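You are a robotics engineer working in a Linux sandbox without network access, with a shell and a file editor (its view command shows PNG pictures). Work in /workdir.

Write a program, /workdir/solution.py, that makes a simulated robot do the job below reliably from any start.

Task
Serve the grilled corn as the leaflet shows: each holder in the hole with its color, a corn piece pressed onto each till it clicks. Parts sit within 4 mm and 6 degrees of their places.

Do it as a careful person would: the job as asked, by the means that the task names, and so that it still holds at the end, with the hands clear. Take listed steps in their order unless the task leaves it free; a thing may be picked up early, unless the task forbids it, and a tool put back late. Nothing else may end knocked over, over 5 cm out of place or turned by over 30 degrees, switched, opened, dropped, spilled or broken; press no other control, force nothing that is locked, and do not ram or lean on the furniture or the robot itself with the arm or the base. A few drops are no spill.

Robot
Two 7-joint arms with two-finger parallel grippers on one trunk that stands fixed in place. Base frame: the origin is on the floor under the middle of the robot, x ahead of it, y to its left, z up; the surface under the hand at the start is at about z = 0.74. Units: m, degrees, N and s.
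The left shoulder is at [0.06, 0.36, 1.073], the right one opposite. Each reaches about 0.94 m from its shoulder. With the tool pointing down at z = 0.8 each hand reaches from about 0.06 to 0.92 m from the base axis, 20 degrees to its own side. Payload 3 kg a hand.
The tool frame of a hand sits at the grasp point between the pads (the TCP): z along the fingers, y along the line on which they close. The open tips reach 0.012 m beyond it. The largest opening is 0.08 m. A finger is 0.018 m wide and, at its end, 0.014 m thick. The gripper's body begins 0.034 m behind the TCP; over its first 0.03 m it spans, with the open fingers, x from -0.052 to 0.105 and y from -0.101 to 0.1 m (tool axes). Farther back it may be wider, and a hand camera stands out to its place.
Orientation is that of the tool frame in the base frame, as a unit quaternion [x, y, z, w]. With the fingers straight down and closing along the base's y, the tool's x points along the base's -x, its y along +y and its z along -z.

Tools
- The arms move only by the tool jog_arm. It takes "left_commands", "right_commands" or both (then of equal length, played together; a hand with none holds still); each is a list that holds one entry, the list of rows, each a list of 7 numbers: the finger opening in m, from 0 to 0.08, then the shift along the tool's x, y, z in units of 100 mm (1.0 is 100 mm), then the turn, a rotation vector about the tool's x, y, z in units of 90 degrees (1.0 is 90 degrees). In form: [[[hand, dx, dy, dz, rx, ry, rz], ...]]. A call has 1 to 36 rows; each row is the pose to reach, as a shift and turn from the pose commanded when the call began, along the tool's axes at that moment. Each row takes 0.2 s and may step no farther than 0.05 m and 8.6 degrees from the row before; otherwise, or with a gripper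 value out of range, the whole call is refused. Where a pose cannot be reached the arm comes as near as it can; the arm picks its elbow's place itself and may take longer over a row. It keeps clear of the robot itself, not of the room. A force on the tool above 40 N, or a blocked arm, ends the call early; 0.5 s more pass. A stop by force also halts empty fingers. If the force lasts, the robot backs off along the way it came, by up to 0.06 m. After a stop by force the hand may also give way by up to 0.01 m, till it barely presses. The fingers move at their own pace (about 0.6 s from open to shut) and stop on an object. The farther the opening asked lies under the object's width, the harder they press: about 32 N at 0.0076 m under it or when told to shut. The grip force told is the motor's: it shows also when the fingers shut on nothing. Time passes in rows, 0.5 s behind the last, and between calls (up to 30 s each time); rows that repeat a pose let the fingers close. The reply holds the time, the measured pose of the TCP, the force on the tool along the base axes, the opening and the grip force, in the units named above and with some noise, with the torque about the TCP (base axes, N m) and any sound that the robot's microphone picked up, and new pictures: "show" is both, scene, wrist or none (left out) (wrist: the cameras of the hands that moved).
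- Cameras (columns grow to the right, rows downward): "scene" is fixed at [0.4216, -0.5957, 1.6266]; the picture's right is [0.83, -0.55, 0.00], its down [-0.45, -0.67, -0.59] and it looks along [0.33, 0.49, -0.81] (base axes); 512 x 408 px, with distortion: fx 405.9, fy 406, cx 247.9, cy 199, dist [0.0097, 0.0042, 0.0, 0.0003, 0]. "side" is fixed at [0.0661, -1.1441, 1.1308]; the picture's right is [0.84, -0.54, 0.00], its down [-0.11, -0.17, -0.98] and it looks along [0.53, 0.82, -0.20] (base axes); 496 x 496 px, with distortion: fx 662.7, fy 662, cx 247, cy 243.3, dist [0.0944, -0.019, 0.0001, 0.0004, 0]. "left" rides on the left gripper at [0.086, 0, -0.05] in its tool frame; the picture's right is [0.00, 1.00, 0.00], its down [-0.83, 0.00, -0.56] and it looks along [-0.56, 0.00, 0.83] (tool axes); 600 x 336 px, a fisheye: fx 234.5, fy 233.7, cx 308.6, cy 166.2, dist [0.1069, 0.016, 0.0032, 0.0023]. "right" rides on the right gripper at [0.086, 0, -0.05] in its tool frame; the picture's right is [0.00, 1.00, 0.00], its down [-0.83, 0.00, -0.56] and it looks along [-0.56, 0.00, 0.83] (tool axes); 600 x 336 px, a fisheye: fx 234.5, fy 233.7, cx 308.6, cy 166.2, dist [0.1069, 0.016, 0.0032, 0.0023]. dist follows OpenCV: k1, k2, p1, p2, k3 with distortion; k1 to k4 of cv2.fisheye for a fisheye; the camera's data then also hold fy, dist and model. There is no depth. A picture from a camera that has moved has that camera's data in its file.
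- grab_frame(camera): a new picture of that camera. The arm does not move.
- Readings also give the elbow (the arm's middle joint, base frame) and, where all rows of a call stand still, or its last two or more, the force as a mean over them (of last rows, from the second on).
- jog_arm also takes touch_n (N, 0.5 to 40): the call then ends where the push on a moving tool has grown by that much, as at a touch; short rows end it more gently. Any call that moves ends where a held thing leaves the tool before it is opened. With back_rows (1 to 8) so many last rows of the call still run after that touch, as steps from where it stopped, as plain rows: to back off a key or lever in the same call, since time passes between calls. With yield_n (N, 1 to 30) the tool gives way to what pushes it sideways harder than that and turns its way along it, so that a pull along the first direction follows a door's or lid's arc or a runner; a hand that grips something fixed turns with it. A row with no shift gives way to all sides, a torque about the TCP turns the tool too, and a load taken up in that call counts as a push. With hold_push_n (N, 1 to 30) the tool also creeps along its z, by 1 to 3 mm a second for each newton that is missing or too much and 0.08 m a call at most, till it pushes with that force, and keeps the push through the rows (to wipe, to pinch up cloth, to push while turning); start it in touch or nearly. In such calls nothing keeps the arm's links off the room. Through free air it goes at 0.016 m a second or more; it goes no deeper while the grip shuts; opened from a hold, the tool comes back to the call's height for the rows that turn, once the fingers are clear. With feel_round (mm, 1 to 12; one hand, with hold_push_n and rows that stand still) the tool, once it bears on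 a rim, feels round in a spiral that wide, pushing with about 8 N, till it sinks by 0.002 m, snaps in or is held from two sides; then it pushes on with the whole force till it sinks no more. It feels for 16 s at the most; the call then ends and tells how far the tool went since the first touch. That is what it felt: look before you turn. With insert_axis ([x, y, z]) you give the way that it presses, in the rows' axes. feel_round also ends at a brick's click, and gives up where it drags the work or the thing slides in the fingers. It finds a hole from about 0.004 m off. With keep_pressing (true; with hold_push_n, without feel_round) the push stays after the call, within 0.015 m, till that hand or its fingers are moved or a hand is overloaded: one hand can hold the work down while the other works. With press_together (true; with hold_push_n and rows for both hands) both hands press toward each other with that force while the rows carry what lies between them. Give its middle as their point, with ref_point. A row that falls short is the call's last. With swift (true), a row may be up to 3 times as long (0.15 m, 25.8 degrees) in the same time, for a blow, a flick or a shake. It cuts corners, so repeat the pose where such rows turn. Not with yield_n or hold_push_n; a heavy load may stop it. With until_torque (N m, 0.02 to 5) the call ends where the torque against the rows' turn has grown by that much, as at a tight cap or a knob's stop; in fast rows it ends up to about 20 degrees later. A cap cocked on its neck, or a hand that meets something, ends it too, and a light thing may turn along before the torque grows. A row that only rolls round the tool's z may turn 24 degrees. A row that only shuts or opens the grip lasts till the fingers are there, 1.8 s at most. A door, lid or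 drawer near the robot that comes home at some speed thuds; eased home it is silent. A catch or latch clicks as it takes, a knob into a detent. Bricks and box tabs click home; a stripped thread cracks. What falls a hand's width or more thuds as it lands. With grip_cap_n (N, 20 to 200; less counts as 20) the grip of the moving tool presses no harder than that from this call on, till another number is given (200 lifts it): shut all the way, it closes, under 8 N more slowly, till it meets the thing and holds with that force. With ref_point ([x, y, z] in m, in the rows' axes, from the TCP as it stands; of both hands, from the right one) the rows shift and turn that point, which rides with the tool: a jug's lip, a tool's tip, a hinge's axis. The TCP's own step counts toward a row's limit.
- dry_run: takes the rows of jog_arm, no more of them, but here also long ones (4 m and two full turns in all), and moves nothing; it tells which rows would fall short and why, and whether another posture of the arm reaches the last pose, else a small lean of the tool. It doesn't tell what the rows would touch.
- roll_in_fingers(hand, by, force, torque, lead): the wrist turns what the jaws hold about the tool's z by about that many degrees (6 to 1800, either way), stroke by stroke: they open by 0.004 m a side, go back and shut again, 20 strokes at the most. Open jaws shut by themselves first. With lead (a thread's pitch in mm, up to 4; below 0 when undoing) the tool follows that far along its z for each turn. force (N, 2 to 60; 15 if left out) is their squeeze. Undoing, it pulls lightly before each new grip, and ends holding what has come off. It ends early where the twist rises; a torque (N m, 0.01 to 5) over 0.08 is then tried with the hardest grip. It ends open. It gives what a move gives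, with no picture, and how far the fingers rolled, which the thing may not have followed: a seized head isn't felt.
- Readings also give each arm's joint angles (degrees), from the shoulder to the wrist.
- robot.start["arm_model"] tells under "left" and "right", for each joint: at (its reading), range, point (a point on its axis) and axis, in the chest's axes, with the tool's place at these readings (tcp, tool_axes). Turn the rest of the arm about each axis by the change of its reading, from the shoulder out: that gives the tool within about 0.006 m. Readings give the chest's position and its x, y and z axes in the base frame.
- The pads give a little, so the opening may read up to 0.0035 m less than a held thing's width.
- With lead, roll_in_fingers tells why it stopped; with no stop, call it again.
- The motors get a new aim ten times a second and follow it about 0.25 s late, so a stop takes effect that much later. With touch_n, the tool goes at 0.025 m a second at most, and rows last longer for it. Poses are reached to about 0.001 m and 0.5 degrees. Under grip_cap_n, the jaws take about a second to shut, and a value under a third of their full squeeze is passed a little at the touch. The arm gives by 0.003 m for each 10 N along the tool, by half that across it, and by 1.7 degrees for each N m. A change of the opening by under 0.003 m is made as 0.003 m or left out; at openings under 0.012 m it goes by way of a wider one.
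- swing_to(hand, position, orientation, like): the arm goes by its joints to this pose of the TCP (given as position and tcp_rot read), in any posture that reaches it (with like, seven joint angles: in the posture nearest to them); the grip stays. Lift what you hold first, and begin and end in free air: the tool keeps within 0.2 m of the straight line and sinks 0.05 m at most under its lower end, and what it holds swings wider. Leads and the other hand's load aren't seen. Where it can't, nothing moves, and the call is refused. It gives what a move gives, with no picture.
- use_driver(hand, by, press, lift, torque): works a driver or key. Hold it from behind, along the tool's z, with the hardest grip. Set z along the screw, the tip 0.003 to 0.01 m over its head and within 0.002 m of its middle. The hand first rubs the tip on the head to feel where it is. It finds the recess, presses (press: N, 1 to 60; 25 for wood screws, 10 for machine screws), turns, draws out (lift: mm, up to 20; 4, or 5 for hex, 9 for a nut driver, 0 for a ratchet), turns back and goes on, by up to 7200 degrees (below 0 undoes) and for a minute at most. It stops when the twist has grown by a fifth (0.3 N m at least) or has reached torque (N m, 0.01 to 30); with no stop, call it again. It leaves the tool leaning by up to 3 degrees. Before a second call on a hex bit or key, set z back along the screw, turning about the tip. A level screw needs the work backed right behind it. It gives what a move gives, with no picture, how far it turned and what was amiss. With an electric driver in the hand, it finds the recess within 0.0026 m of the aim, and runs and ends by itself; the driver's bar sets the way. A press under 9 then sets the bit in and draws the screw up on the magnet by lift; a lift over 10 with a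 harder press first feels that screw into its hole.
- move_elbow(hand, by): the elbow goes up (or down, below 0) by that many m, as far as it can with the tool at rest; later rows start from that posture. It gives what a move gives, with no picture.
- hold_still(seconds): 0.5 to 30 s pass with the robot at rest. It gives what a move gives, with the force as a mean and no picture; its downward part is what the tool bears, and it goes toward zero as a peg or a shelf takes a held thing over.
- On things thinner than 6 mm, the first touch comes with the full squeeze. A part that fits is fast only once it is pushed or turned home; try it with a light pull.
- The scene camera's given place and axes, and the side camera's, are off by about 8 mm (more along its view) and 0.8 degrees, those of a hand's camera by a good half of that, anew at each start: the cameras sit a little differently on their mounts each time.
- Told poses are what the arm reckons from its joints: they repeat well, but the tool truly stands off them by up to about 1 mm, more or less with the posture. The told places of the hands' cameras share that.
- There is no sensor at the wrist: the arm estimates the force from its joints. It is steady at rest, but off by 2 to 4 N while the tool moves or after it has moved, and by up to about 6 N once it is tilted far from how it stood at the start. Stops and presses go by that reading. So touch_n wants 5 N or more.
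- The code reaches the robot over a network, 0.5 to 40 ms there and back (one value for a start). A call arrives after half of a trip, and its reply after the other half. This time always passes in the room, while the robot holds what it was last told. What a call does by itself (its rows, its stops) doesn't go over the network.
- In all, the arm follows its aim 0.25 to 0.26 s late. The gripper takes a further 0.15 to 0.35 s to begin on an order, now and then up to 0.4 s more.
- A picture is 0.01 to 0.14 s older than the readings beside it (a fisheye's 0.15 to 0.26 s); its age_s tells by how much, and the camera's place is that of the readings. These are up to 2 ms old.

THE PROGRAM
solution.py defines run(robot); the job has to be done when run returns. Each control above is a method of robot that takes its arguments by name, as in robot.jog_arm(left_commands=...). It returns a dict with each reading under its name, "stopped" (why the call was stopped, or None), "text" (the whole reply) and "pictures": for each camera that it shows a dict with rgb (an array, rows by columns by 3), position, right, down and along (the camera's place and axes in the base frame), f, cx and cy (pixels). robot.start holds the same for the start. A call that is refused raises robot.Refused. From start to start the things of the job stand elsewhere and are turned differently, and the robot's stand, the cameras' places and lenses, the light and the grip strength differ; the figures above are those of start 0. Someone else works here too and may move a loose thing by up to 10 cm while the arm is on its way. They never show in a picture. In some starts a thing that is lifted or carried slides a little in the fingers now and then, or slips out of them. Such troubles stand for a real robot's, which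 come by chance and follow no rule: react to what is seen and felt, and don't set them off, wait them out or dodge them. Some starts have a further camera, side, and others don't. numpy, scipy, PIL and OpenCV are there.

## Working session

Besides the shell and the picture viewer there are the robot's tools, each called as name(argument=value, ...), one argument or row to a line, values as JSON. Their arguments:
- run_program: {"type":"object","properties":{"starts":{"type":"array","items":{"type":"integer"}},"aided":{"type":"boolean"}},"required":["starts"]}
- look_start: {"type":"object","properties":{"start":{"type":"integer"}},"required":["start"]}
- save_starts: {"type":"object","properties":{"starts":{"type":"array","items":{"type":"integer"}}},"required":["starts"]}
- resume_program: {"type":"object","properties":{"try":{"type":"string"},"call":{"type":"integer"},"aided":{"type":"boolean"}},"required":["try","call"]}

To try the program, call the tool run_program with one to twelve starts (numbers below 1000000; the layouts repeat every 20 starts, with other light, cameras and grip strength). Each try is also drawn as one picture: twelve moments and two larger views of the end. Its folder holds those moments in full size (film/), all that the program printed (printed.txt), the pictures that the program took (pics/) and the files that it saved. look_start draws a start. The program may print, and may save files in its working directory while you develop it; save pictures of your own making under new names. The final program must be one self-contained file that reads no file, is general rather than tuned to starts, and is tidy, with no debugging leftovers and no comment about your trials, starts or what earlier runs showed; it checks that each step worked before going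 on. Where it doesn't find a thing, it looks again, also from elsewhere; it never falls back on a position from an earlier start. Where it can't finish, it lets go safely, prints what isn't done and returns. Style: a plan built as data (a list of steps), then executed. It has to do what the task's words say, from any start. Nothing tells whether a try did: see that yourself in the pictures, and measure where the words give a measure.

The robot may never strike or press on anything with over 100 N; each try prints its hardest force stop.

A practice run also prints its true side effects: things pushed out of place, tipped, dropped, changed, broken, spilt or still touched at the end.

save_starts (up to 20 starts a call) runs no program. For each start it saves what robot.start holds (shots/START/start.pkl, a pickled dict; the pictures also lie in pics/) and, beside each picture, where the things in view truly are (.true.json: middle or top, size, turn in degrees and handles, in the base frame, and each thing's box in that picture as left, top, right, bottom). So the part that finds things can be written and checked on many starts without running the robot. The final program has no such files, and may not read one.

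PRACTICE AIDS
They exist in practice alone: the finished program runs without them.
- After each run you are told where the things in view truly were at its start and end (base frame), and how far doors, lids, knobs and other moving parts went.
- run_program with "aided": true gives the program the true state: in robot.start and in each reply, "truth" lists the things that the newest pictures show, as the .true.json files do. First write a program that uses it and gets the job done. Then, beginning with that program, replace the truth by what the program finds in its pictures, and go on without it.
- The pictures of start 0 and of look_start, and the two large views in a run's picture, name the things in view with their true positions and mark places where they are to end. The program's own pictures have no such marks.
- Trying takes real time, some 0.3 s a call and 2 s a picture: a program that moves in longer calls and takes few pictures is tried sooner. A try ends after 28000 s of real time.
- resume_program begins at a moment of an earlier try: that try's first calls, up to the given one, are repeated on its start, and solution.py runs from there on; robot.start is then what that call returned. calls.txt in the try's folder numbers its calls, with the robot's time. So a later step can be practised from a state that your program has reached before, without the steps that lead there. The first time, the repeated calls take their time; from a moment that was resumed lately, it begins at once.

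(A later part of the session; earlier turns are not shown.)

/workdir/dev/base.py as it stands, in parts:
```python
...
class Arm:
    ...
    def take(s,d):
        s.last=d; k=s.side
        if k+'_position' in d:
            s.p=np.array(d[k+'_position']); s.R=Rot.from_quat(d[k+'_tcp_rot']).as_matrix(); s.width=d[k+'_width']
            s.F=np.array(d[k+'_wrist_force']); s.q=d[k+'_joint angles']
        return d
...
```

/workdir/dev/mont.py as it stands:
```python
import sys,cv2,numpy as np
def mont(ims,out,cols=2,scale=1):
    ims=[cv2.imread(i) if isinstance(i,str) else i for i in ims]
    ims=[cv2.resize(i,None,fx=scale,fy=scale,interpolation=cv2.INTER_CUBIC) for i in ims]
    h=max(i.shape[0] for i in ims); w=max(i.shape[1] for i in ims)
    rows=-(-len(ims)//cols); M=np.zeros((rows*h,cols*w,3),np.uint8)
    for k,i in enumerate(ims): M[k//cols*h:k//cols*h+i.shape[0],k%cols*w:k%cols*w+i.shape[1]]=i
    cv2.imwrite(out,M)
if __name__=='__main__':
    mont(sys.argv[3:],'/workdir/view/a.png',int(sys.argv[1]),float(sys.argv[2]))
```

View /workdir/view/a.png

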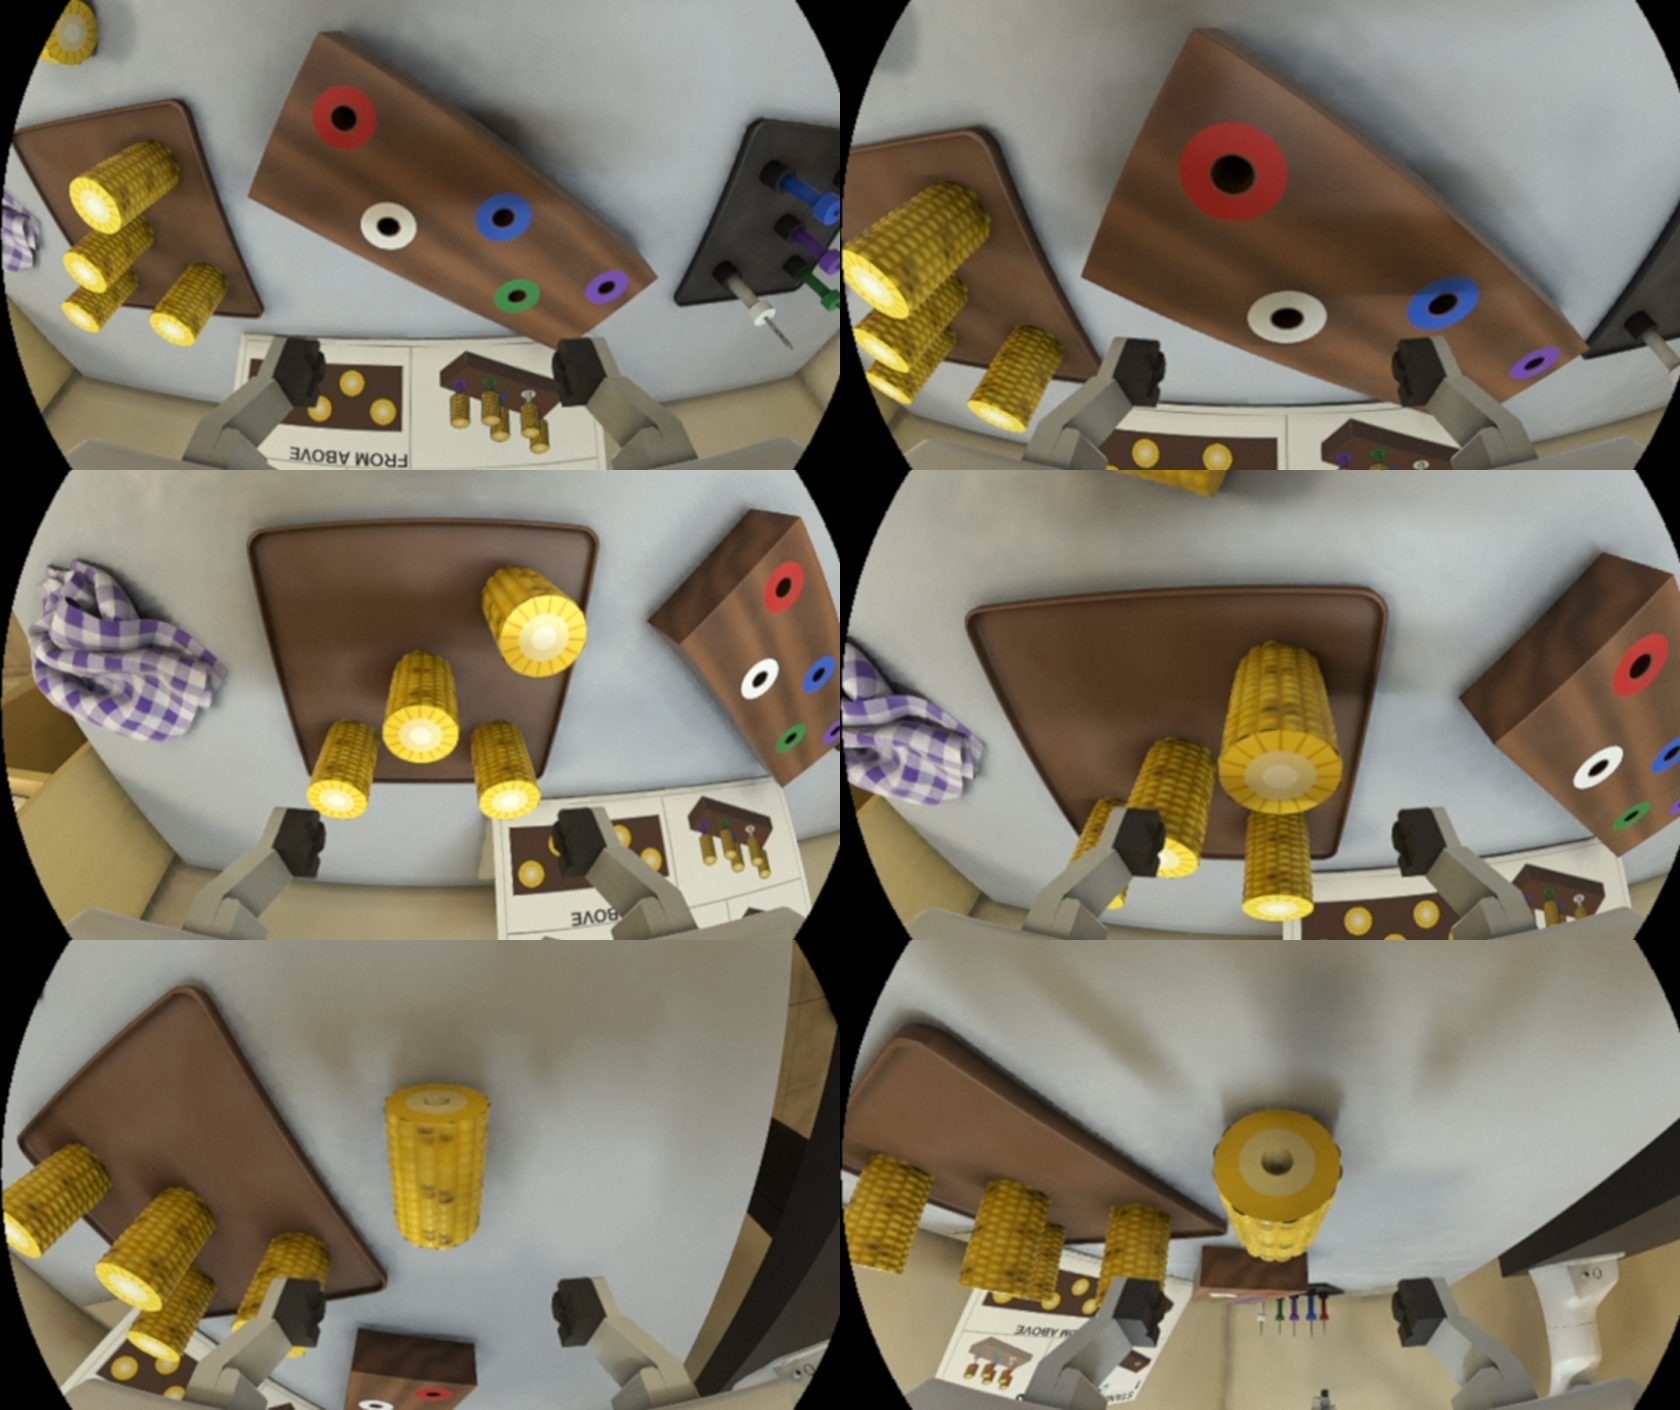

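View /workdir/runs/003_start0/film.png

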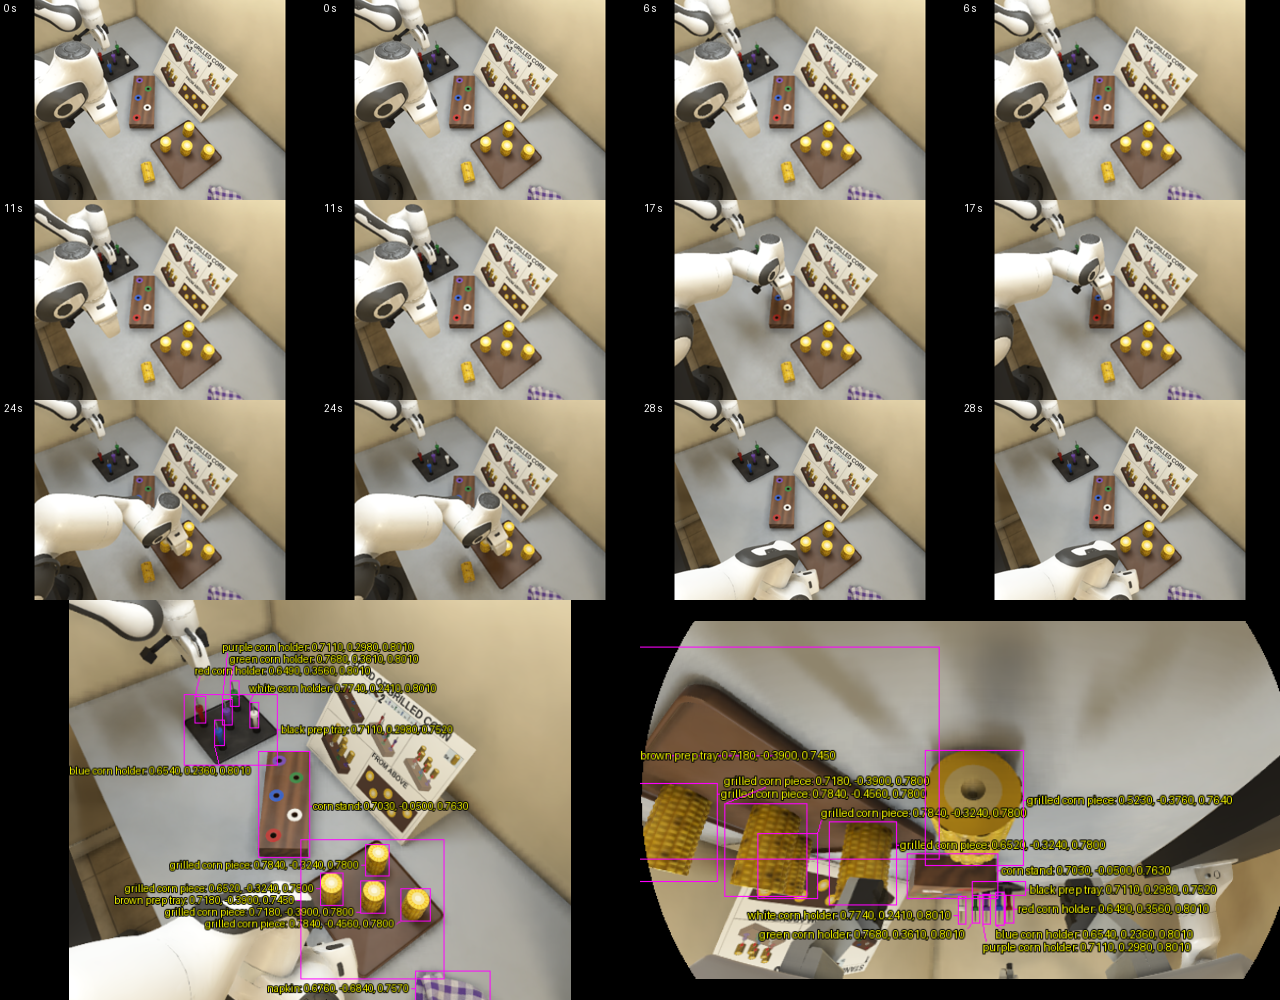

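```bash
cd /workdir; cat > dev/cam.py <<'E'
import numpy as np,cv2,json
def load(f):
    d=json.load(open(f.replace('.png','.json'))); d['rgb']=cv2.imread(f)[...,::-1].copy(); return d
def project(c,P):
    A=np.array([c['right'],c['down'],c['along']]); q=(np.asarray(P)-c['position'])@A.T
    k=c['dist']
    if c['model']=='fisheye':
        r=np.hypot(q[...,0],q[...,1])+1e-12; t=np.arctan2(r,q[...,2]); t2=t*t
        s=t*(1+t2*(k[0]+t2*(k[1]+t2*(k[2]+t2*k[3]))))/r; x,y=q[...,0]*s,q[...,1]*s
    else:
        a,b=q[...,0]/q[...,2],q[...,1]/q[...,2]; r2=a*a+b*b; s=1+r2*(k[0]+r2*(k[1]+r2*k[4]))
        x=a*s+2*k[2]*a*b+k[3]*(r2+2*a*a); y=b*s+k[2]*(r2+2*b*b)+2*k[3]*a*b
    return np.stack([x*c['f']+c['cx'],y*c['fy']+c['cy']],-1)
def plane(c,o,u,v,w,h,res):
    a=np.arange(-w/2,w/2,res); b=np.arange(-h/2,h/2,res)
    P=np.array(o)+a[None,:,None]*np.array(u)+b[:,None,None]*np.array(v)
    uv=project(c,P).astype(np.float32)
    return cv2.remap(c['rgb'],uv[...,0],uv[...,1],cv2.INTER_CUBIC)
def grid(im,res,step=0.01):
    im=im.copy(); h,w=im.shape[:2]; n=step/res
    for i in range(-50,50):
        x=int(round(w/2+i*n)); y=int(round(h/2+i*n))
        col=np.array([255,255,0] if i==0 else [0,255,255])
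        if 0<=x<w: im[:,x]=im[:,x]*.6+col*.4
        if 0<=y<h: im[y]=im[y]*.6+col*.4
    return im
E
cat > dev/m1.py <<'E'
import sys; sys.path.insert(0,'dev')
from cam import *; from mont import mont
R='runs/003_start0/pics/'
a=np.radians(55); u=[np.cos(a),np.sin(a),0]; v=[np.sin(a),-np.cos(a),0]
o=[]
for f in ('022_right','002_left'):
    o.append(grid(plane(load(R+f+'.png'),[.703,-.05,.787],u,v,.34,.14,.00025),.00025))
c=load(R+'012_left.png')
h=[grid(plane(c,[.654,.236,.80],[0,-1,0],[0,0,-1],.06,.14,.00025),.00025)]
c=load(R+'034_right.png'); a=np.radians(70); ax=np.array([np.cos(a),np.sin(a),0])
h.append(grid(plane(c,np.array([.523,-.376,.764])-.036*ax,[ax[1],-ax[0],0],[0,0,-1],.14*.6,.14*.6,.00015),.00015))
h.append(grid(plane(load(R+'024_right.png'),np.array([.703,-.05,.787])-.116*np.array(u)-0.025*np.array(v),u,v,.14*.6,.14*.6,.00015),.00015))
o.append(np.hstack([x[:560] for x in h]))
mont([i[...,::-1] for i in o],'view/a.png',1)
E
python3 dev/m1.py
```

```text
(no output)
```

View /workdir/view/a.png

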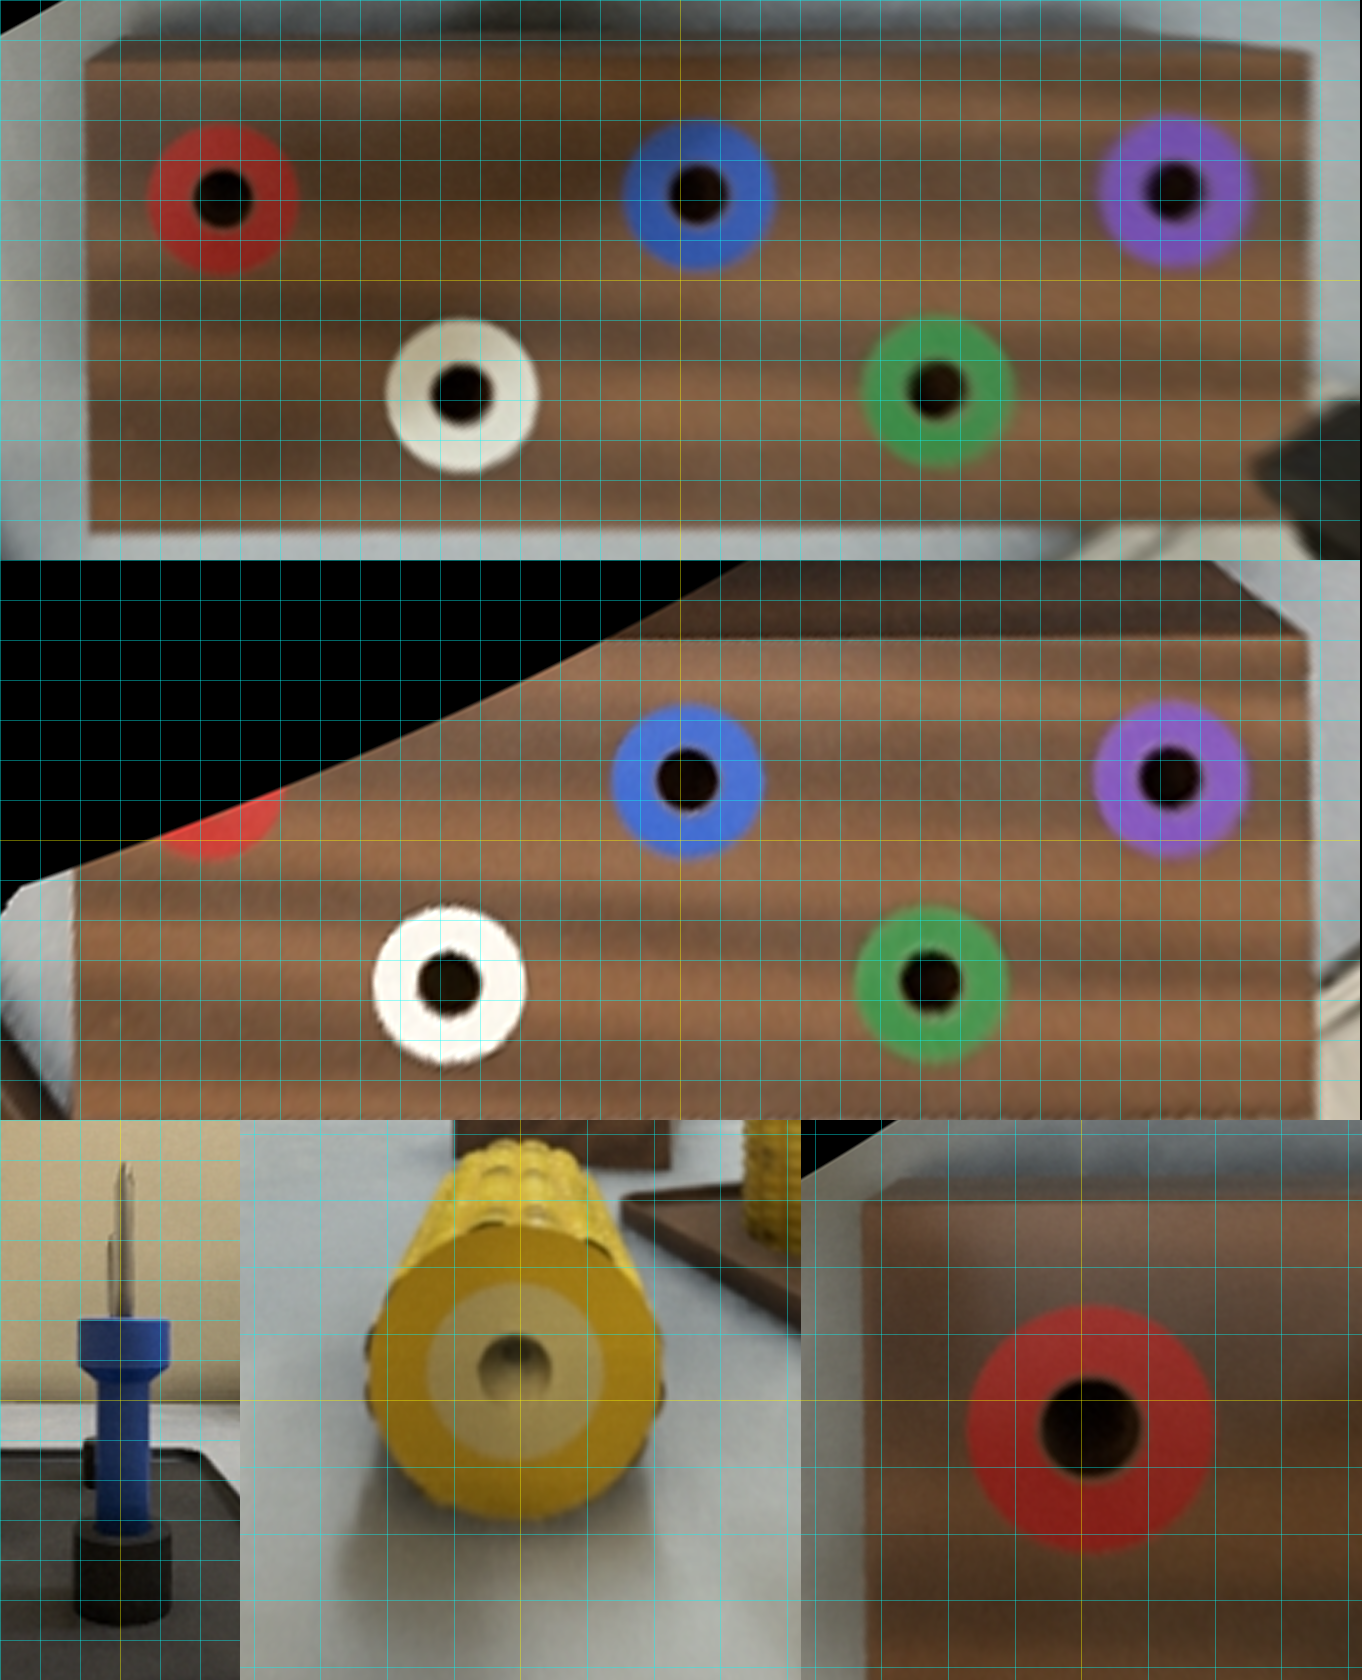

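```bash
cd /workdir; cat > dev/base.py <<'E'
import numpy as np, cv2, pickle, time
from scipy.spatial.transform import Rotation as Rot
np.set_printoptions(suppress=True,precision=4,linewidth=200)
DOWN=np.diag([-1.,1,-1])
def rz(d): return Rot.from_euler('z',d,degrees=True).as_matrix()
def ry(d): return Rot.from_euler('y',d,degrees=True).as_matrix()
def rx(d): return Rot.from_euler('x',d,degrees=True).as_matrix()
def tool(yaw=0,pitch=0): return rz(yaw)@DOWN@ry(pitch)   # pitch>0: fingers lean to the camera side
class Arm:
    def __init__(s,robot,side):
        s.r=robot; s.side=side; s.take(robot.start); s.grip=round(s.width,3); s.cp=s.p.copy(); s.cR=s.R.copy(); s.err=(np.zeros(3),)*2
    def take(s,d):
        s.last=d; k=s.side
        if k+'_position' in d:
            s.p=np.array(d[k+'_position']); s.R=Rot.from_quat(d[k+'_tcp_rot']).as_matrix(); s.width=d[k+'_width']
            s.F=np.array(d[k+'_wrist_force']); s.q=d[k+'_joint angles']
        return d
    def rows(s,p,R,step=0.04,ang=7.5,n=1):
        dp=s.cR.T@(np.array(p)-s.cp); rv=Rot.from_matrix(s.cR.T@R).as_rotvec(degrees=True)
        n=max(n,int(np.ceil(max(np.linalg.norm(dp)/step,np.linalg.norm(rv)/ang))))
        return [[s.grip,*(dp*10*i/n),*(rv/90*i/n)] for i in range(1,n+1)]
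    def jog(s,rows,**k):
        d=s.take(s.r.jog_arm(**{s.side+'_commands':[[list(map(float,r)) for r in rows]]},**k))
        s.cp=s.cp+s.cR@np.array(rows[-1][1:4])/10; s.cR=s.cR@Rot.from_rotvec(np.array(rows[-1][4:])*90,degrees=True).as_matrix()
        s.err=(s.cp-s.p, Rot.from_matrix(s.cR@s.R.T).as_rotvec(degrees=True))
        if d['stopped'] or 'hold_push_n' in k or 'yield_n' in k: s.cp=s.p.copy(); s.cR=s.R.copy()
        return d
    def go(s,p,R=None,grip=None,step=0.04,ang=7.5,n=1,hold=0,**k):
        if grip is not None: s.grip=grip
        if R is None: R=s.cR
        rows=s.rows(p,R,step,ang,n); rows+= [rows[-1]]*hold
        while len(rows)>36:
            s.jog(rows[:30]); rows=s.rows(p,R,step,ang)
        return s.jog(rows,**k)
    def fingers(s,w,**k):
        s.grip=w; return s.jog([[w,0,0,0,0,0,0]]*2,**k)
    def pic(s):
        d=s.r.grab_frame(camera=s.side); return d
    def say(s,t=''):
        d=s.last
        ex=[l for l in d['text'].split('\n') if not l.startswith(('left','right','chest','time'))]
        print(t,'t',d['time'],'p',s.p,'err',np.round(s.err[0]*1000,1),np.round(s.err[1],2),'F',s.F,'T',d[s.side+'_torque'],'w',s.width,d[s.side+'_grasp_force'],'stop',d['stopped'],ex)
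def truth(d,name):
    return [(t['centre'],t.get('yaw'),t.get('tilt')) for t in d['truth'] if name in t['name']]
E
cat dev/base.py > solution.py; cat >> solution.py <<'E'
def run(robot):
    L=Arm(robot,'left'); Rr=Arm(robot,'right')
    st=np.array([.703,-.05,0]); hole=st+rz(55)@[0,.025,0]
    h=np.array([.654,.236,0])
    L.go(h+[0,0,.9],tool(0),grip=0.045); L.say('above')
    L.go(h+[0,0,.827],step=0.02); L.say('down'); L.pic()
    L.fingers(0.0); L.say('shut'); L.pic()
    L.go(h+[0,0,.86],step=0.01); L.say('lift')
    L.go(h+[0,0,.95]); L.say('lift'); print(truth(L.pic(),'blue'))
    L.go(hole+[0,0,.95]); L.say('carry')
    L.go(hole+[0,0,.876]); L.say('over'); print(truth(L.pic(),'blue'))
    robot.grab_frame(camera='side')
    for z in np.arange(.870,.80,-.004):
        d=L.go(hole+[0,0,z]); L.say('in %.3f'%z)
        if L.F[2]>15 or d['stopped']: break
    print(truth(L.pic(),'blue'))
    L.fingers(0.045); L.say('open'); print(truth(L.pic(),'blue'))
    L.go(hole+[0,0,.95]); L.say('up'); print(truth(L.pic(),'blue'))
    L.go([.55,.35,1.0]); L.say()
    c=np.array([.652,-.324,0])
    Rr.go(c+[0,0,.9],tool(45)); Rr.say('above')
    Rr.go(c+[0,0,.796],step=0.02); Rr.say('down'); Rr.pic()
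    Rr.fingers(0); Rr.say('shut'); Rr.pic()
    Rr.go(c+[0,0,1.0]); Rr.say('lift'); Rr.pic()
    Rr.go(hole+[0,0,1.0],tool(20)); Rr.say('carry'); d=Rr.pic()
    top=truth(d,'blue')[0][0][2]+0.057
    Rr.go(hole+[0,0,top+0.052+0.005]); Rr.say('over'); d=Rr.pic()
    robot.grab_frame(camera='side')
    for z in np.arange(top+0.052,top,-.003):
        d=Rr.go(hole+[0,0,z]); Rr.say('in %.3f'%z)
        if Rr.F[2]>30 or d['stopped']: break
    print(truth(Rr.pic(),'corn piece'))
    Rr.fingers(0.07); Rr.say('open')
    Rr.go(hole+[0,0,1.02]); Rr.say('up'); print(truth(Rr.pic(),'corn piece'))
    robot.grab_frame(camera='side')
E
```

```text
(no output)
```

run_program(
  starts=[0],
  aided=true,
)

```text
start 0: the program ran to its end; ended at 52 s after 65 calls; force stops 0; side effects: none; picture: runs/004_start0/film.png
truly, at the start (base frame, m): corn stand middle [0.703, -0.05, 0.763], turned 55.0 degrees; red corn holder middle [0.649, 0.356, 0.801], turned -88.0 degrees; white corn holder middle [0.774, 0.241, 0.801], turned -88.0 degrees; blue corn holder middle [0.654, 0.236, 0.801], turned -88.0 degrees; green corn holder middle [0.768, 0.361, 0.801], turned -88.0 degrees; purple corn holder middle [0.711, 0.298, 0.801], turned -88.0 degrees; grilled corn piece middle [0.784, -0.324, 0.78], turned 90.0 degrees; grilled corn piece middle [0.784, -0.456, 0.78], turned 90.0 degrees; grilled corn piece middle [0.718, -0.39, 0.78], turned 90.0 degrees; grilled corn piece middle [0.652, -0.324, 0.78], turned 90.0 degrees; grilled corn piece middle [0.523, -0.376, 0.764], turned 70.0 degrees; black prep tray middle [0.711, 0.298, 0.752], turned -88.0 degrees
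truly, at the end (base frame, m): corn stand middle [0.703, -0.05, 0.763], turned 55.0 degrees; red corn holder middle [0.649, 0.356, 0.801], turned -88.0 degrees; white corn holder middle [0.774, 0.241, 0.801], turned -88.0 degrees; blue corn holder middle [0.683, -0.036, 0.812], turned -87.0 degrees; green corn holder middle [0.768, 0.361, 0.801], turned -88.0 degrees; purple corn holder middle [0.711, 0.298, 0.801], turned -88.0 degrees; grilled corn piece middle [0.784, -0.324, 0.78], turned 90.0 degrees; grilled corn piece middle [0.784, -0.456, 0.78], turned 90.0 degrees; grilled corn piece middle [0.718, -0.39, 0.78], turned 90.0 degrees; grilled corn piece middle [0.683, -0.036, 0.865], turned 65.0 degrees; grilled corn piece middle [0.523, -0.376, 0.764], turned 70.0 degrees; black prep tray middle [0.711, 0.298, 0.752], turned -88.0 degrees; corn leaflet middle [0.967, -0.106, 0.873], turned -89.0 degrees
 w 0.0461 32.1 stop None []
in 0.903 t 40.7 p [ 0.6824 -0.0354  0.9037] err [ 0.1 -0.3 -0.7] [-0.21 -0.15 -0.15] F [ 0.2 -0.3  0.4] T [0.08, -0.06, 0.26] w 0.0461 31.9 stop None []
in 0.900 t 41.4 p [ 0.6821 -0.0356  0.9   ] err [ 0.4 -0.1  0. ] [-0.21 -0.15 -0.15] F [0.  0.1 0.5] T [0.07, -0.06, 0.34] w 0.0461 31.7 stop None []
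in 0.897 t 42.1 p [ 0.6824 -0.0356  0.8976] err [ 0.1 -0.1 -0.6] [-0.21 -0.15 -0.15] F [0.5 0.  0.4] T [0.01, -0.04, 0.32] w 0.0461 31.1 stop None []
in 0.894 t 42.8 p [ 0.6824 -0.0354  0.894 ] err [ 0.1 -0.3  0. ] [-0.21 -0.15 -0.15] F [0.2 0.1 0.3] T [0.02, -0.01, 0.34] w 0.0461 32.5 stop None []
in 0.891 t 43.6 p [ 0.6824 -0.0354  0.8916] err [ 0.1 -0.3 -0.6] [-0.21 -0.15 -0.15] F [ 0.2 -0.1  0. ] T [0.03, -0.01, 0.29] w 0.0461 31.9 stop None []
in 0.888 t 44.3 p [ 0.6825 -0.0351  0.8882] err [ 0.  -0.6 -0.2] [-0.21 -0.15 -0.15] F [-0.2  0.   0. ] T [0.07, -0.1, 0.34] w 0.0461 32.2 stop None []
in 0.885 t 45.0 p [ 0.6824 -0.0353  0.8854] err [ 0.1 -0.4 -0.4] [-0.21 -0.15 -0.15] F [ 0.3 -0.2  0.4] T [0.11, -0.05, 0.32] w 0.0461 32.4 stop None []
in 0.882 t 45.7 p [ 0.6825 -0.0353  0.8825] err [ 0.  -0.4 -0.5] [-0.21 -0.15 -0.15] F [0.5 0.4 1.1] T [0.07, -0.06, 0.33] w 0.0461 31.6 stop None []
in 0.879 t 46.4 p [ 0.6826 -0.0356  0.8823] err [-0.1 -0.1 -3.3] [-0.25  0.07 -0.17] F [0.1 0.4 6. ] T [0.12, -0.02, 0.3] w 0.0461 32.0 stop None []
in 0.876 t 47.1 p [ 0.6834 -0.0353  0.8821] err [-0.9 -0.4 -6.1] [-0.23 -0.04 -0.17] F [-0.7  0.  11.1] T [0.07, 0.08, 0.27] w 0.0461 31.3 stop None []
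in 0.873 t 47.9 p [ 0.6829 -0.0354  0.8809] err [-0.4 -0.3 -7.9] [-0.13  0.09 -0.17] F [-1.9 -2.3 15. ] T [-0.06, 0.22, 0.22] w 0.0461 32.0 stop None ['heard: snap']
in 0.870 t 48.6 p [ 0.6837 -0.0351  0.8809] err [ -1.2  -0.6 -10.9] [-0.21 -0.15 -0.15] F [-2.  -2.  18.3] T [0.01, 0.18, 0.23] w 0.0461 31.6 stop None []
[([0.784, -0.324, 0.78], 90.0, 0), ([0.784, -0.456, 0.78], 90.0, 0), ([0.718, -0.39, 0.78], 90.0, 0), ([0.684, -0.035, 0.865], 65.0, 1), ([0.523, -0.376, 0.764], 70.0, 90)]
open t 50.5 p [ 0.6836 -0.0352  0.8802] err [ -1.1  -0.5 -10.2] [-0.21 -0.15 -0.15] F [ 0.4 -0.5  1.2] T [0.07, -0.04, 0.25] w 0.0702 0.0 stop None []
up t 51.8 p [ 0.6823 -0.0361  1.0199] err [0.2 0.4 0.1] [-0.23 -0.04 -0.15] F [-0.2  0.1  0. ] T [0.1, -0.12, 0.16] w 0.0702 0.1 stop None []
[([0.784, -0.324, 0.78], 90.0, 0), ([0.784, -0.456, 0.78], 90.0, 0), ([0.718, -0.39, 0.78], 90.0, 0), ([0.683, -0.036, 0.865], 65.0, 0), ([0.523, -0.376, 0.764], 70.0, 90)]
```

```bash
cd /workdir; d=$(ls -d runs/* | tail -1); cut -c1-300 $d/printed.txt; ls $d/pics/*.png
```

```text
above t 1.9 p [0.6537 0.2356 0.8998] err [0.3 0.4 0.2] [0.   0.11 0.  ] F [-1.1 -2.   0. ] T [0.17, -0.13, 0.08] w 0.045 0.1 stop None []
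down t 3.2 p [0.6539 0.2353 0.8272] err [ 0.1  0.7 -0.2] [0.   0.11 0.  ] F [ 0.2 -1.   0.7] T [0.03, -0.08, 0.13] w 0.045 0.0 stop None []
shut t 4.6 p [0.6538 0.2353 0.8273] err [ 0.2  0.7 -0.3] [0.   0.11 0.  ] F [ 0.3 -1.   0.7] T [0.04, -0.07, 0.11] w 0.0216 32.3 stop None []
lift t 6.0 p [0.6542 0.2361 0.8601] err [-0.2 -0.1 -0.1] [0.   0.11 0.  ] F [-0.4 -1.6 -1.4] T [0.14, 0.01, 0.09] w 0.0216 31.6 stop None []
lift t 7.1 p [0.6535 0.236  0.9502] err [ 0.5  0.  -0.2] [0.   0.11 0.  ] F [-0.5 -1.7  1.1] T [-0.03, -0.12, -0.04] w 0.0216 32.9 stop None []
[([0.654, 0.236, 0.924], -88.0, 1)]
carry t 9.0 p [ 0.6827 -0.0359  0.9495] err [-0.2  0.2  0.5] [-0.11  0.11 -0.  ] F [ 0.2 -1.3 -2. ] T [-0.01, 0.09, 0.23] w 0.0216 32.3 stop None []
over t 9.9 p [ 0.6828 -0.0359  0.8766] err [-0.3  0.2 -0.6] [0.11 0.23 0.  ] F [ 1.2 -0.5 -0.9] T [0.11, 0.18, -0.03] w 0.0216 32.3 stop None []
[([0.683, -0.036, 0.851], -88.0, 1)]
in 0.870 t 10.8 p [ 0.6826 -0.0356  0.8703] err [-0.1 -0.1 -0.3] [0.   0.11 0.  ] F [ 0.1  0.3 -0.3] T [0.01, 0.05, 0.01] w 0.0216 32.0 stop None []
in 0.866 t 11.5 p [ 0.6827 -0.0358  0.8663] err [-0.2  0.1 -0.3] [0.11 0.11 0.  ] F [ 0.4 -0.2  1.4] T [0.05, 0.07, -0.01] w 0.0216 32.0 stop None []
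in 0.862 t 12.2 p [ 0.6828 -0.0358  0.8624] err [-0.3  0.1 -0.4] [0.11 0.11 0.  ] F [0.7 0.4 0.8] T [-0.07, 0.14, 0.05] w 0.0216 32.3 stop None []
in 0.858 t 12.9 p [ 0.6828 -0.0359  0.8577] err [-0.3  0.2  0.3] [0.11 0.11 0.  ] F [ 1.3  0.  -1. ] T [0.0, 0.17, -0.08] w 0.0216 31.9 stop None []
in 0.854 t 13.6 p [ 0.6829 -0.0362  0.8538] err [-0.4  0.5  0.2] [0.11 0.11 0.  ] F [ 0.7 -0.9 -0.6] T [0.08, 0.09, 0.02] w 0.0216 32.4 stop None []
in 0.850 t 14.3 p [ 0.6828 -0.0361  0.8508] err [-0.3  0.4 -0.8] [0.11 0.11 0.  ] F [ 0.7 -1.1  0.5] T [0.07, 0.07, 0.05] w 0.0216 32.3 stop None []
in 0.846 t 15.1 p [ 0.6829 -0.0361  0.8464] err [-0.4  0.4 -0.4] [0.11 0.11 0.  ] F [-0.2 -0.9 -0.9] T [-0.06, -0.16, -0.02] w 0.0216 32.0 stop None []
in 0.842 t 15.8 p [ 0.6828 -0.0362  0.8424] err [-0.3  0.5 -0.4] [0.11 0.11 0.  ] F [-0.8 -1.1 -0.5] T [0.08, -0.12, 0.15] w 0.0216 32.5 stop None []
in 0.838 t 16.5 p [ 0.6824 -0.0357  0.8386] err [ 0.1  0.  -0.6] [0.11 0.11 0.  ] F [-1.5 -1.5 -2.1] T [0.16, -0.1, 0.21] w 0.0216 32.1 stop None []
in 0.834 t 17.2 p [ 0.6833 -0.036   0.8381] err [-0.8  0.3 -4.1] [0.   0.23 0.  ] F [-2.5 -0.2  5.3] T [0.22, -0.21, 0.14] w 0.0216 32.4 stop None []
in 0.830 t 17.9 p [ 0.6838 -0.0363  0.838 ] err [-1.3  0.6 -8. ] [0.   0.46 0.  ] F [-3.4  0.1 12.3] T [0.26, -0.15, 0.15] w 0.0216 31.4 stop None []
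in 0.826 t 18.6 p [ 0.6842 -0.0365  0.8378] err [ -1.7   0.8 -11.8] [0.11 0.46 0.  ] F [-5.3  2.1 17.4] T [0.27, -0.19, 0.11] w 0.0216 31.7 stop None []
[([0.684, -0.037, 0.812], -87.0, 2)]
open t 21.0 p [ 0.6839 -0.0365  0.8381] err [ -1.4   0.8 -12.1] [0.11 0.46 0.  ] F [-0.9 -1.3 -1. ] T [0.13, -0.12, 0.12] w 0.0446 0.0 stop None []
[([0.682, -0.036, 0.812], -87.0, 0)]
up t 22.4 p [ 0.6824 -0.036   0.9507] err [ 0.1  0.3 -0.7] [-0.23  0.11 -0.  ] F [-1.  -0.2  1.7] T [-0.27, -0.03, 0.04] w 0.0446 0.0 stop None []
[([0.682, -0.036, 0.812], -87.0, 0)]
 t 25.1 p [0.55   0.3501 1.0001] err [ 0.  -0.1 -0.1] [-0.11  0.23 -0.  ] F [-2.3  0.2 -0.4] T [-0.1, -0.26, 0.05] w 0.0446 0.1 stop None []
above t 27.1 p [ 0.6519 -0.3241  0.9003] err [ 0.1  0.1 -0.3] [-0.27 -0.24 -0.28] F [0.  0.1 0.9] T [0.03, -0.09, 0.05] w 0.0799 0.0 stop None []
down t 28.8 p [ 0.6519 -0.3238  0.7962] err [ 0.1 -0.2 -0.2] [-0.26  0.02 -0.03] F [-0.2 -0.2  1.9] T [0.12, 0.1, 0.21] w 0.0799 0.1 stop None []
shut t 30.6 p [ 0.652  -0.3238  0.7962] err [ 0.  -0.2 -0.2] [-0.17 -0.19 -0.03] F [-0.6  0.4  1.8] T [0.17, 0.03, 0.2] w 0.0461 31.3 stop None []
lift t 32.5 p [ 0.6514 -0.3244  1.0005] err [ 0.6  0.4 -0.5] [-0.06 -0.15 -0.03] F [-0.1  0.  -1.1] T [0.12, -0.07, 0.15] w 0.0461 31.8 stop None []
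carry t 34.7 p [ 0.6821 -0.0359  1.0002] err [ 0.4  0.2 -0.2] [-0.09 -0.13 -0.04] F [ 0.2  0.2 -0.7] T [-0.03, -0.03, 0.12] w 0.0461 31.6 stop None []
over t 35.6 p [ 0.6828 -0.0357  0.927 ] err [-0.3  0.  -1. ] [-0.23 -0.04 -0.15] F [ 0.3 -0.1 -0.4] T [0.1, -0.07, 0.1] w 0.0461 31.8 stop None []
in 0.921 t 36.4 p [ 0.6823 -0.0356  0.9207] err [ 0.2 -0.1  0.3] [-0.21 -0.15 -0.15] F [ 0.1  0.3 -0.7] T [0.07, -0.13, 0.15] w 0.0461 32.1 stop None []
in 0.918 t 37.1 p [ 0.6821 -0.0355  0.9185] err [ 0.4 -0.2 -0.5] [-0.21 -0.15 -0.15] F [ 0.3  0.4 -0.4] T [0.04, -0.06, 0.15] w 0.0461 31.9 stop None []
in 0.915 t 37.8 p [ 0.6821 -0.0353  0.9149] err [ 0.4 -0.4  0.1] [-0.21 -0.15 -0.15] F [-0.4  0.2 -0.7] T [0.06, -0.13, 0.17] w 0.0461 32.5 stop None []
in 0.912 t 38.6 p [ 0.6821 -0.0354  0.9124] err [ 0.4 -0.3 -0.4] [-0.21 -0.15 -0.15] F [-0.2  0.6 -0.9] T [0.02, -0.14, 0.2] w 0.0461 31.6 stop None []
in 0.909 t 39.3 p [ 0.6824 -0.0354  0.9089] err [ 0.1 -0.3  0.1] [-0.21 -0.15 -0.15] F [-0.2  0.9 -0.7] T [-0.04, -0.13, 0.24] w 0.0461 31.6 stop None []
in 0.906 t 40.0 p [ 0.6823 -0.0353  0.906 ] err [ 0.2 -0.4  0. ] [-0.21 -0.15 -0.15] F [ 0.   0.7 -0.2] T [-0.08, -0.08, 0.24] w 0.0461 32.1 stop None []
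in 0.903 t 40.7 p [ 0.6824 -0.0354  0.9037] err [ 0.1 -0.3 -0.7] [-0.21 -0.15 -0.15] F [ 0.2 -0.3  0.4] T [0.08, -0.06, 0.26] w 0.0461 31.9 stop None []
in 0.900 t 41.4 p [ 0.6821 -0.0356  0.9   ] err [ 0.4 -0.1  0. ] [-0.21 -0.15 -0.15] F [0.  0.1 0.5] T [0.07, -0.06, 0.34] w 0.0461 31.7 stop None []
in 0.897 t 42.1 p [ 0.6824 -0.0356  0.8976] err [ 0.1 -0.1 -0.6] [-0.21 -0.15 -0.15] F [0.5 0.  0.4] T [0.01, -0.04, 0.32] w 0.0461 31.1 stop None []
in 0.894 t 42.8 p [ 0.6824 -0.0354  0.894 ] err [ 0.1 -0.3  0. ] [-0.21 -0.15 -0.15] F [0.2 0.1 0.3] T [0.02, -0.01, 0.34] w 0.0461 32.5 stop None []
in 0.891 t 43.6 p [ 0.6824 -0.0354  0.8916] err [ 0.1 -0.3 -0.6] [-0.21 -0.15 -0.15] F [ 0.2 -0.1  0. ] T [0.03, -0.01, 0.29] w 0.0461 31.9 stop None []
in 0.888 t 44.3 p [ 0.6825 -0.0351  0.8882] err [ 0.  -0.6 -0.2] [-0.21 -0.15 -0.15] F [-0.2  0.   0. ] T [0.07, -0.1, 0.34] w 0.0461 32.2 stop None []
in 0.885 t 45.0 p [ 0.6824 -0.0353  0.8854] err [ 0.1 -0.4 -0.4] [-0.21 -0.15 -0.15] F [ 0.3 -0.2  0.4] T [0.11, -0.05, 0.32] w 0.0461 32.4 stop None []
in 0.882 t 45.7 p [ 0.6825 -0.0353  0.8825] err [ 0.  -0.4 -0.5] [-0.21 -0.15 -0.15] F [0.5 0.4 1.1] T [0.07, -0.06, 0.33] w 0.0461 31.6 stop None []
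in 0.879 t 46.4 p [ 0.6826 -0.0356  0.8823] err [-0.1 -0.1 -3.3] [-0.25  0.07 -0.17] F [0.1 0.4 6. ] T [0.12, -0.02, 0.3] w 0.0461 32.0 stop None []
in 0.876 t 47.1 p [ 0.6834 -0.0353  0.8821] err [-0.9 -0.4 -6.1] [-0.23 -0.04 -0.17] F [-0.7  0.  11.1] T [0.07, 0.08, 0.27] w 0.0461 31.3 stop None []
in 0.873 t 47.9 p [ 0.6829 -0.0354  0.8809] err [-0.4 -0.3 -7.9] [-0.13  0.09 -0.17] F [-1.9 -2.3 15. ] T [-0.06, 0.22, 0.22] w 0.0461 32.0 stop None ['heard: snap']
in 0.870 t 48.6 p [ 0.6837 -0.0351  0.8809] err [ -1.2  -0.6 -10.9] [-0.21 -0.15 -0.15] F [-2.  -2.  18.3] T [0.01, 0.18, 0.23] w 0.0461 31.6 stop None []
[([0.784, -0.324, 0.78], 90.0, 0), ([0.784, -0.456, 0.78], 90.0, 0), ([0.718, -0.39, 0.78], 90.0, 0), ([0.684, -0.035, 0.865], 65.0, 1), ([0.523, -0.376, 0.764], 70.0, 90)]
open t 50.5 p [ 0.6836 -0.0352  0.8802] err [ -1.1  -0.5 -10.2] [-0.21 -0.15 -0.15] F [ 0.4 -0.5  1.2] T [0.07, -0.04, 0.25] w 0.0702 0.0 stop None []
up t 51.8 p [ 0.6823 -0.0361  1.0199] err [0.2 0.4 0.1] [-0.23 -0.04 -0.15] F [-0.2  0.1  0. ] T [0.1, -0.12, 0.16] w 0.0702 0.1 stop None []
[([0.784, -0.324, 0.78], 90.0, 0), ([0.784, -0.456, 0.78], 90.0, 0), ([0.718, -0.39, 0.78], 90.0, 0), ([0.683, -0.036, 0.865], 65.0, 0), ([0.523, -0.376, 0.764], 70.0, 90)]
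runs/004_start0/pics/000_left.png
runs/004_start0/pics/000_right.png
runs/004_start0/pics/000_scene.png
runs/004_start0/pics/000_side.png
runs/004_start0/pics/003_left.png
runs/004_start0/pics/005_left.png
runs/004_start0/pics/009_left.png
runs/004_start0/pics/012_left.png
runs/004_start0/pics/013_side.png
runs/004_start0/pics/028_left.png
runs/004_start0/pics/030_left.png
runs/004_start0/pics/033_left.png
runs/004_start0/pics/038_right.png
runs/004_start0/pics/040_right.png
runs/004_start0/pics/042_right.png
runs/004_start0/pics/045_right.png
runs/004_start0/pics/047_right.png
runs/004_start0/pics/048_side.png
runs/004_start0/pics/069_right.png
runs/004_start0/pics/073_right.png
runs/004_start0/pics/074_side.png
```

```bash
cd /workdir; p=runs/004_start0/pics; python3 dev/mont.py 3 1 $p/003_left.png $p/005_left.png $p/009_left.png $p/012_left.png $p/028_left.png $p/033_left.png $p/038_right.png $p/040_right.png $p/042_right.png $p/045_right.png $p/047_right.png $p/069_right.png $p/073_right.png; cp view/a.png view/b.png;  python3 dev/mont.py 3 1.2 $p/013_side.png $p/048_side.png $p/074_side.png
```

```text
(no output)
```

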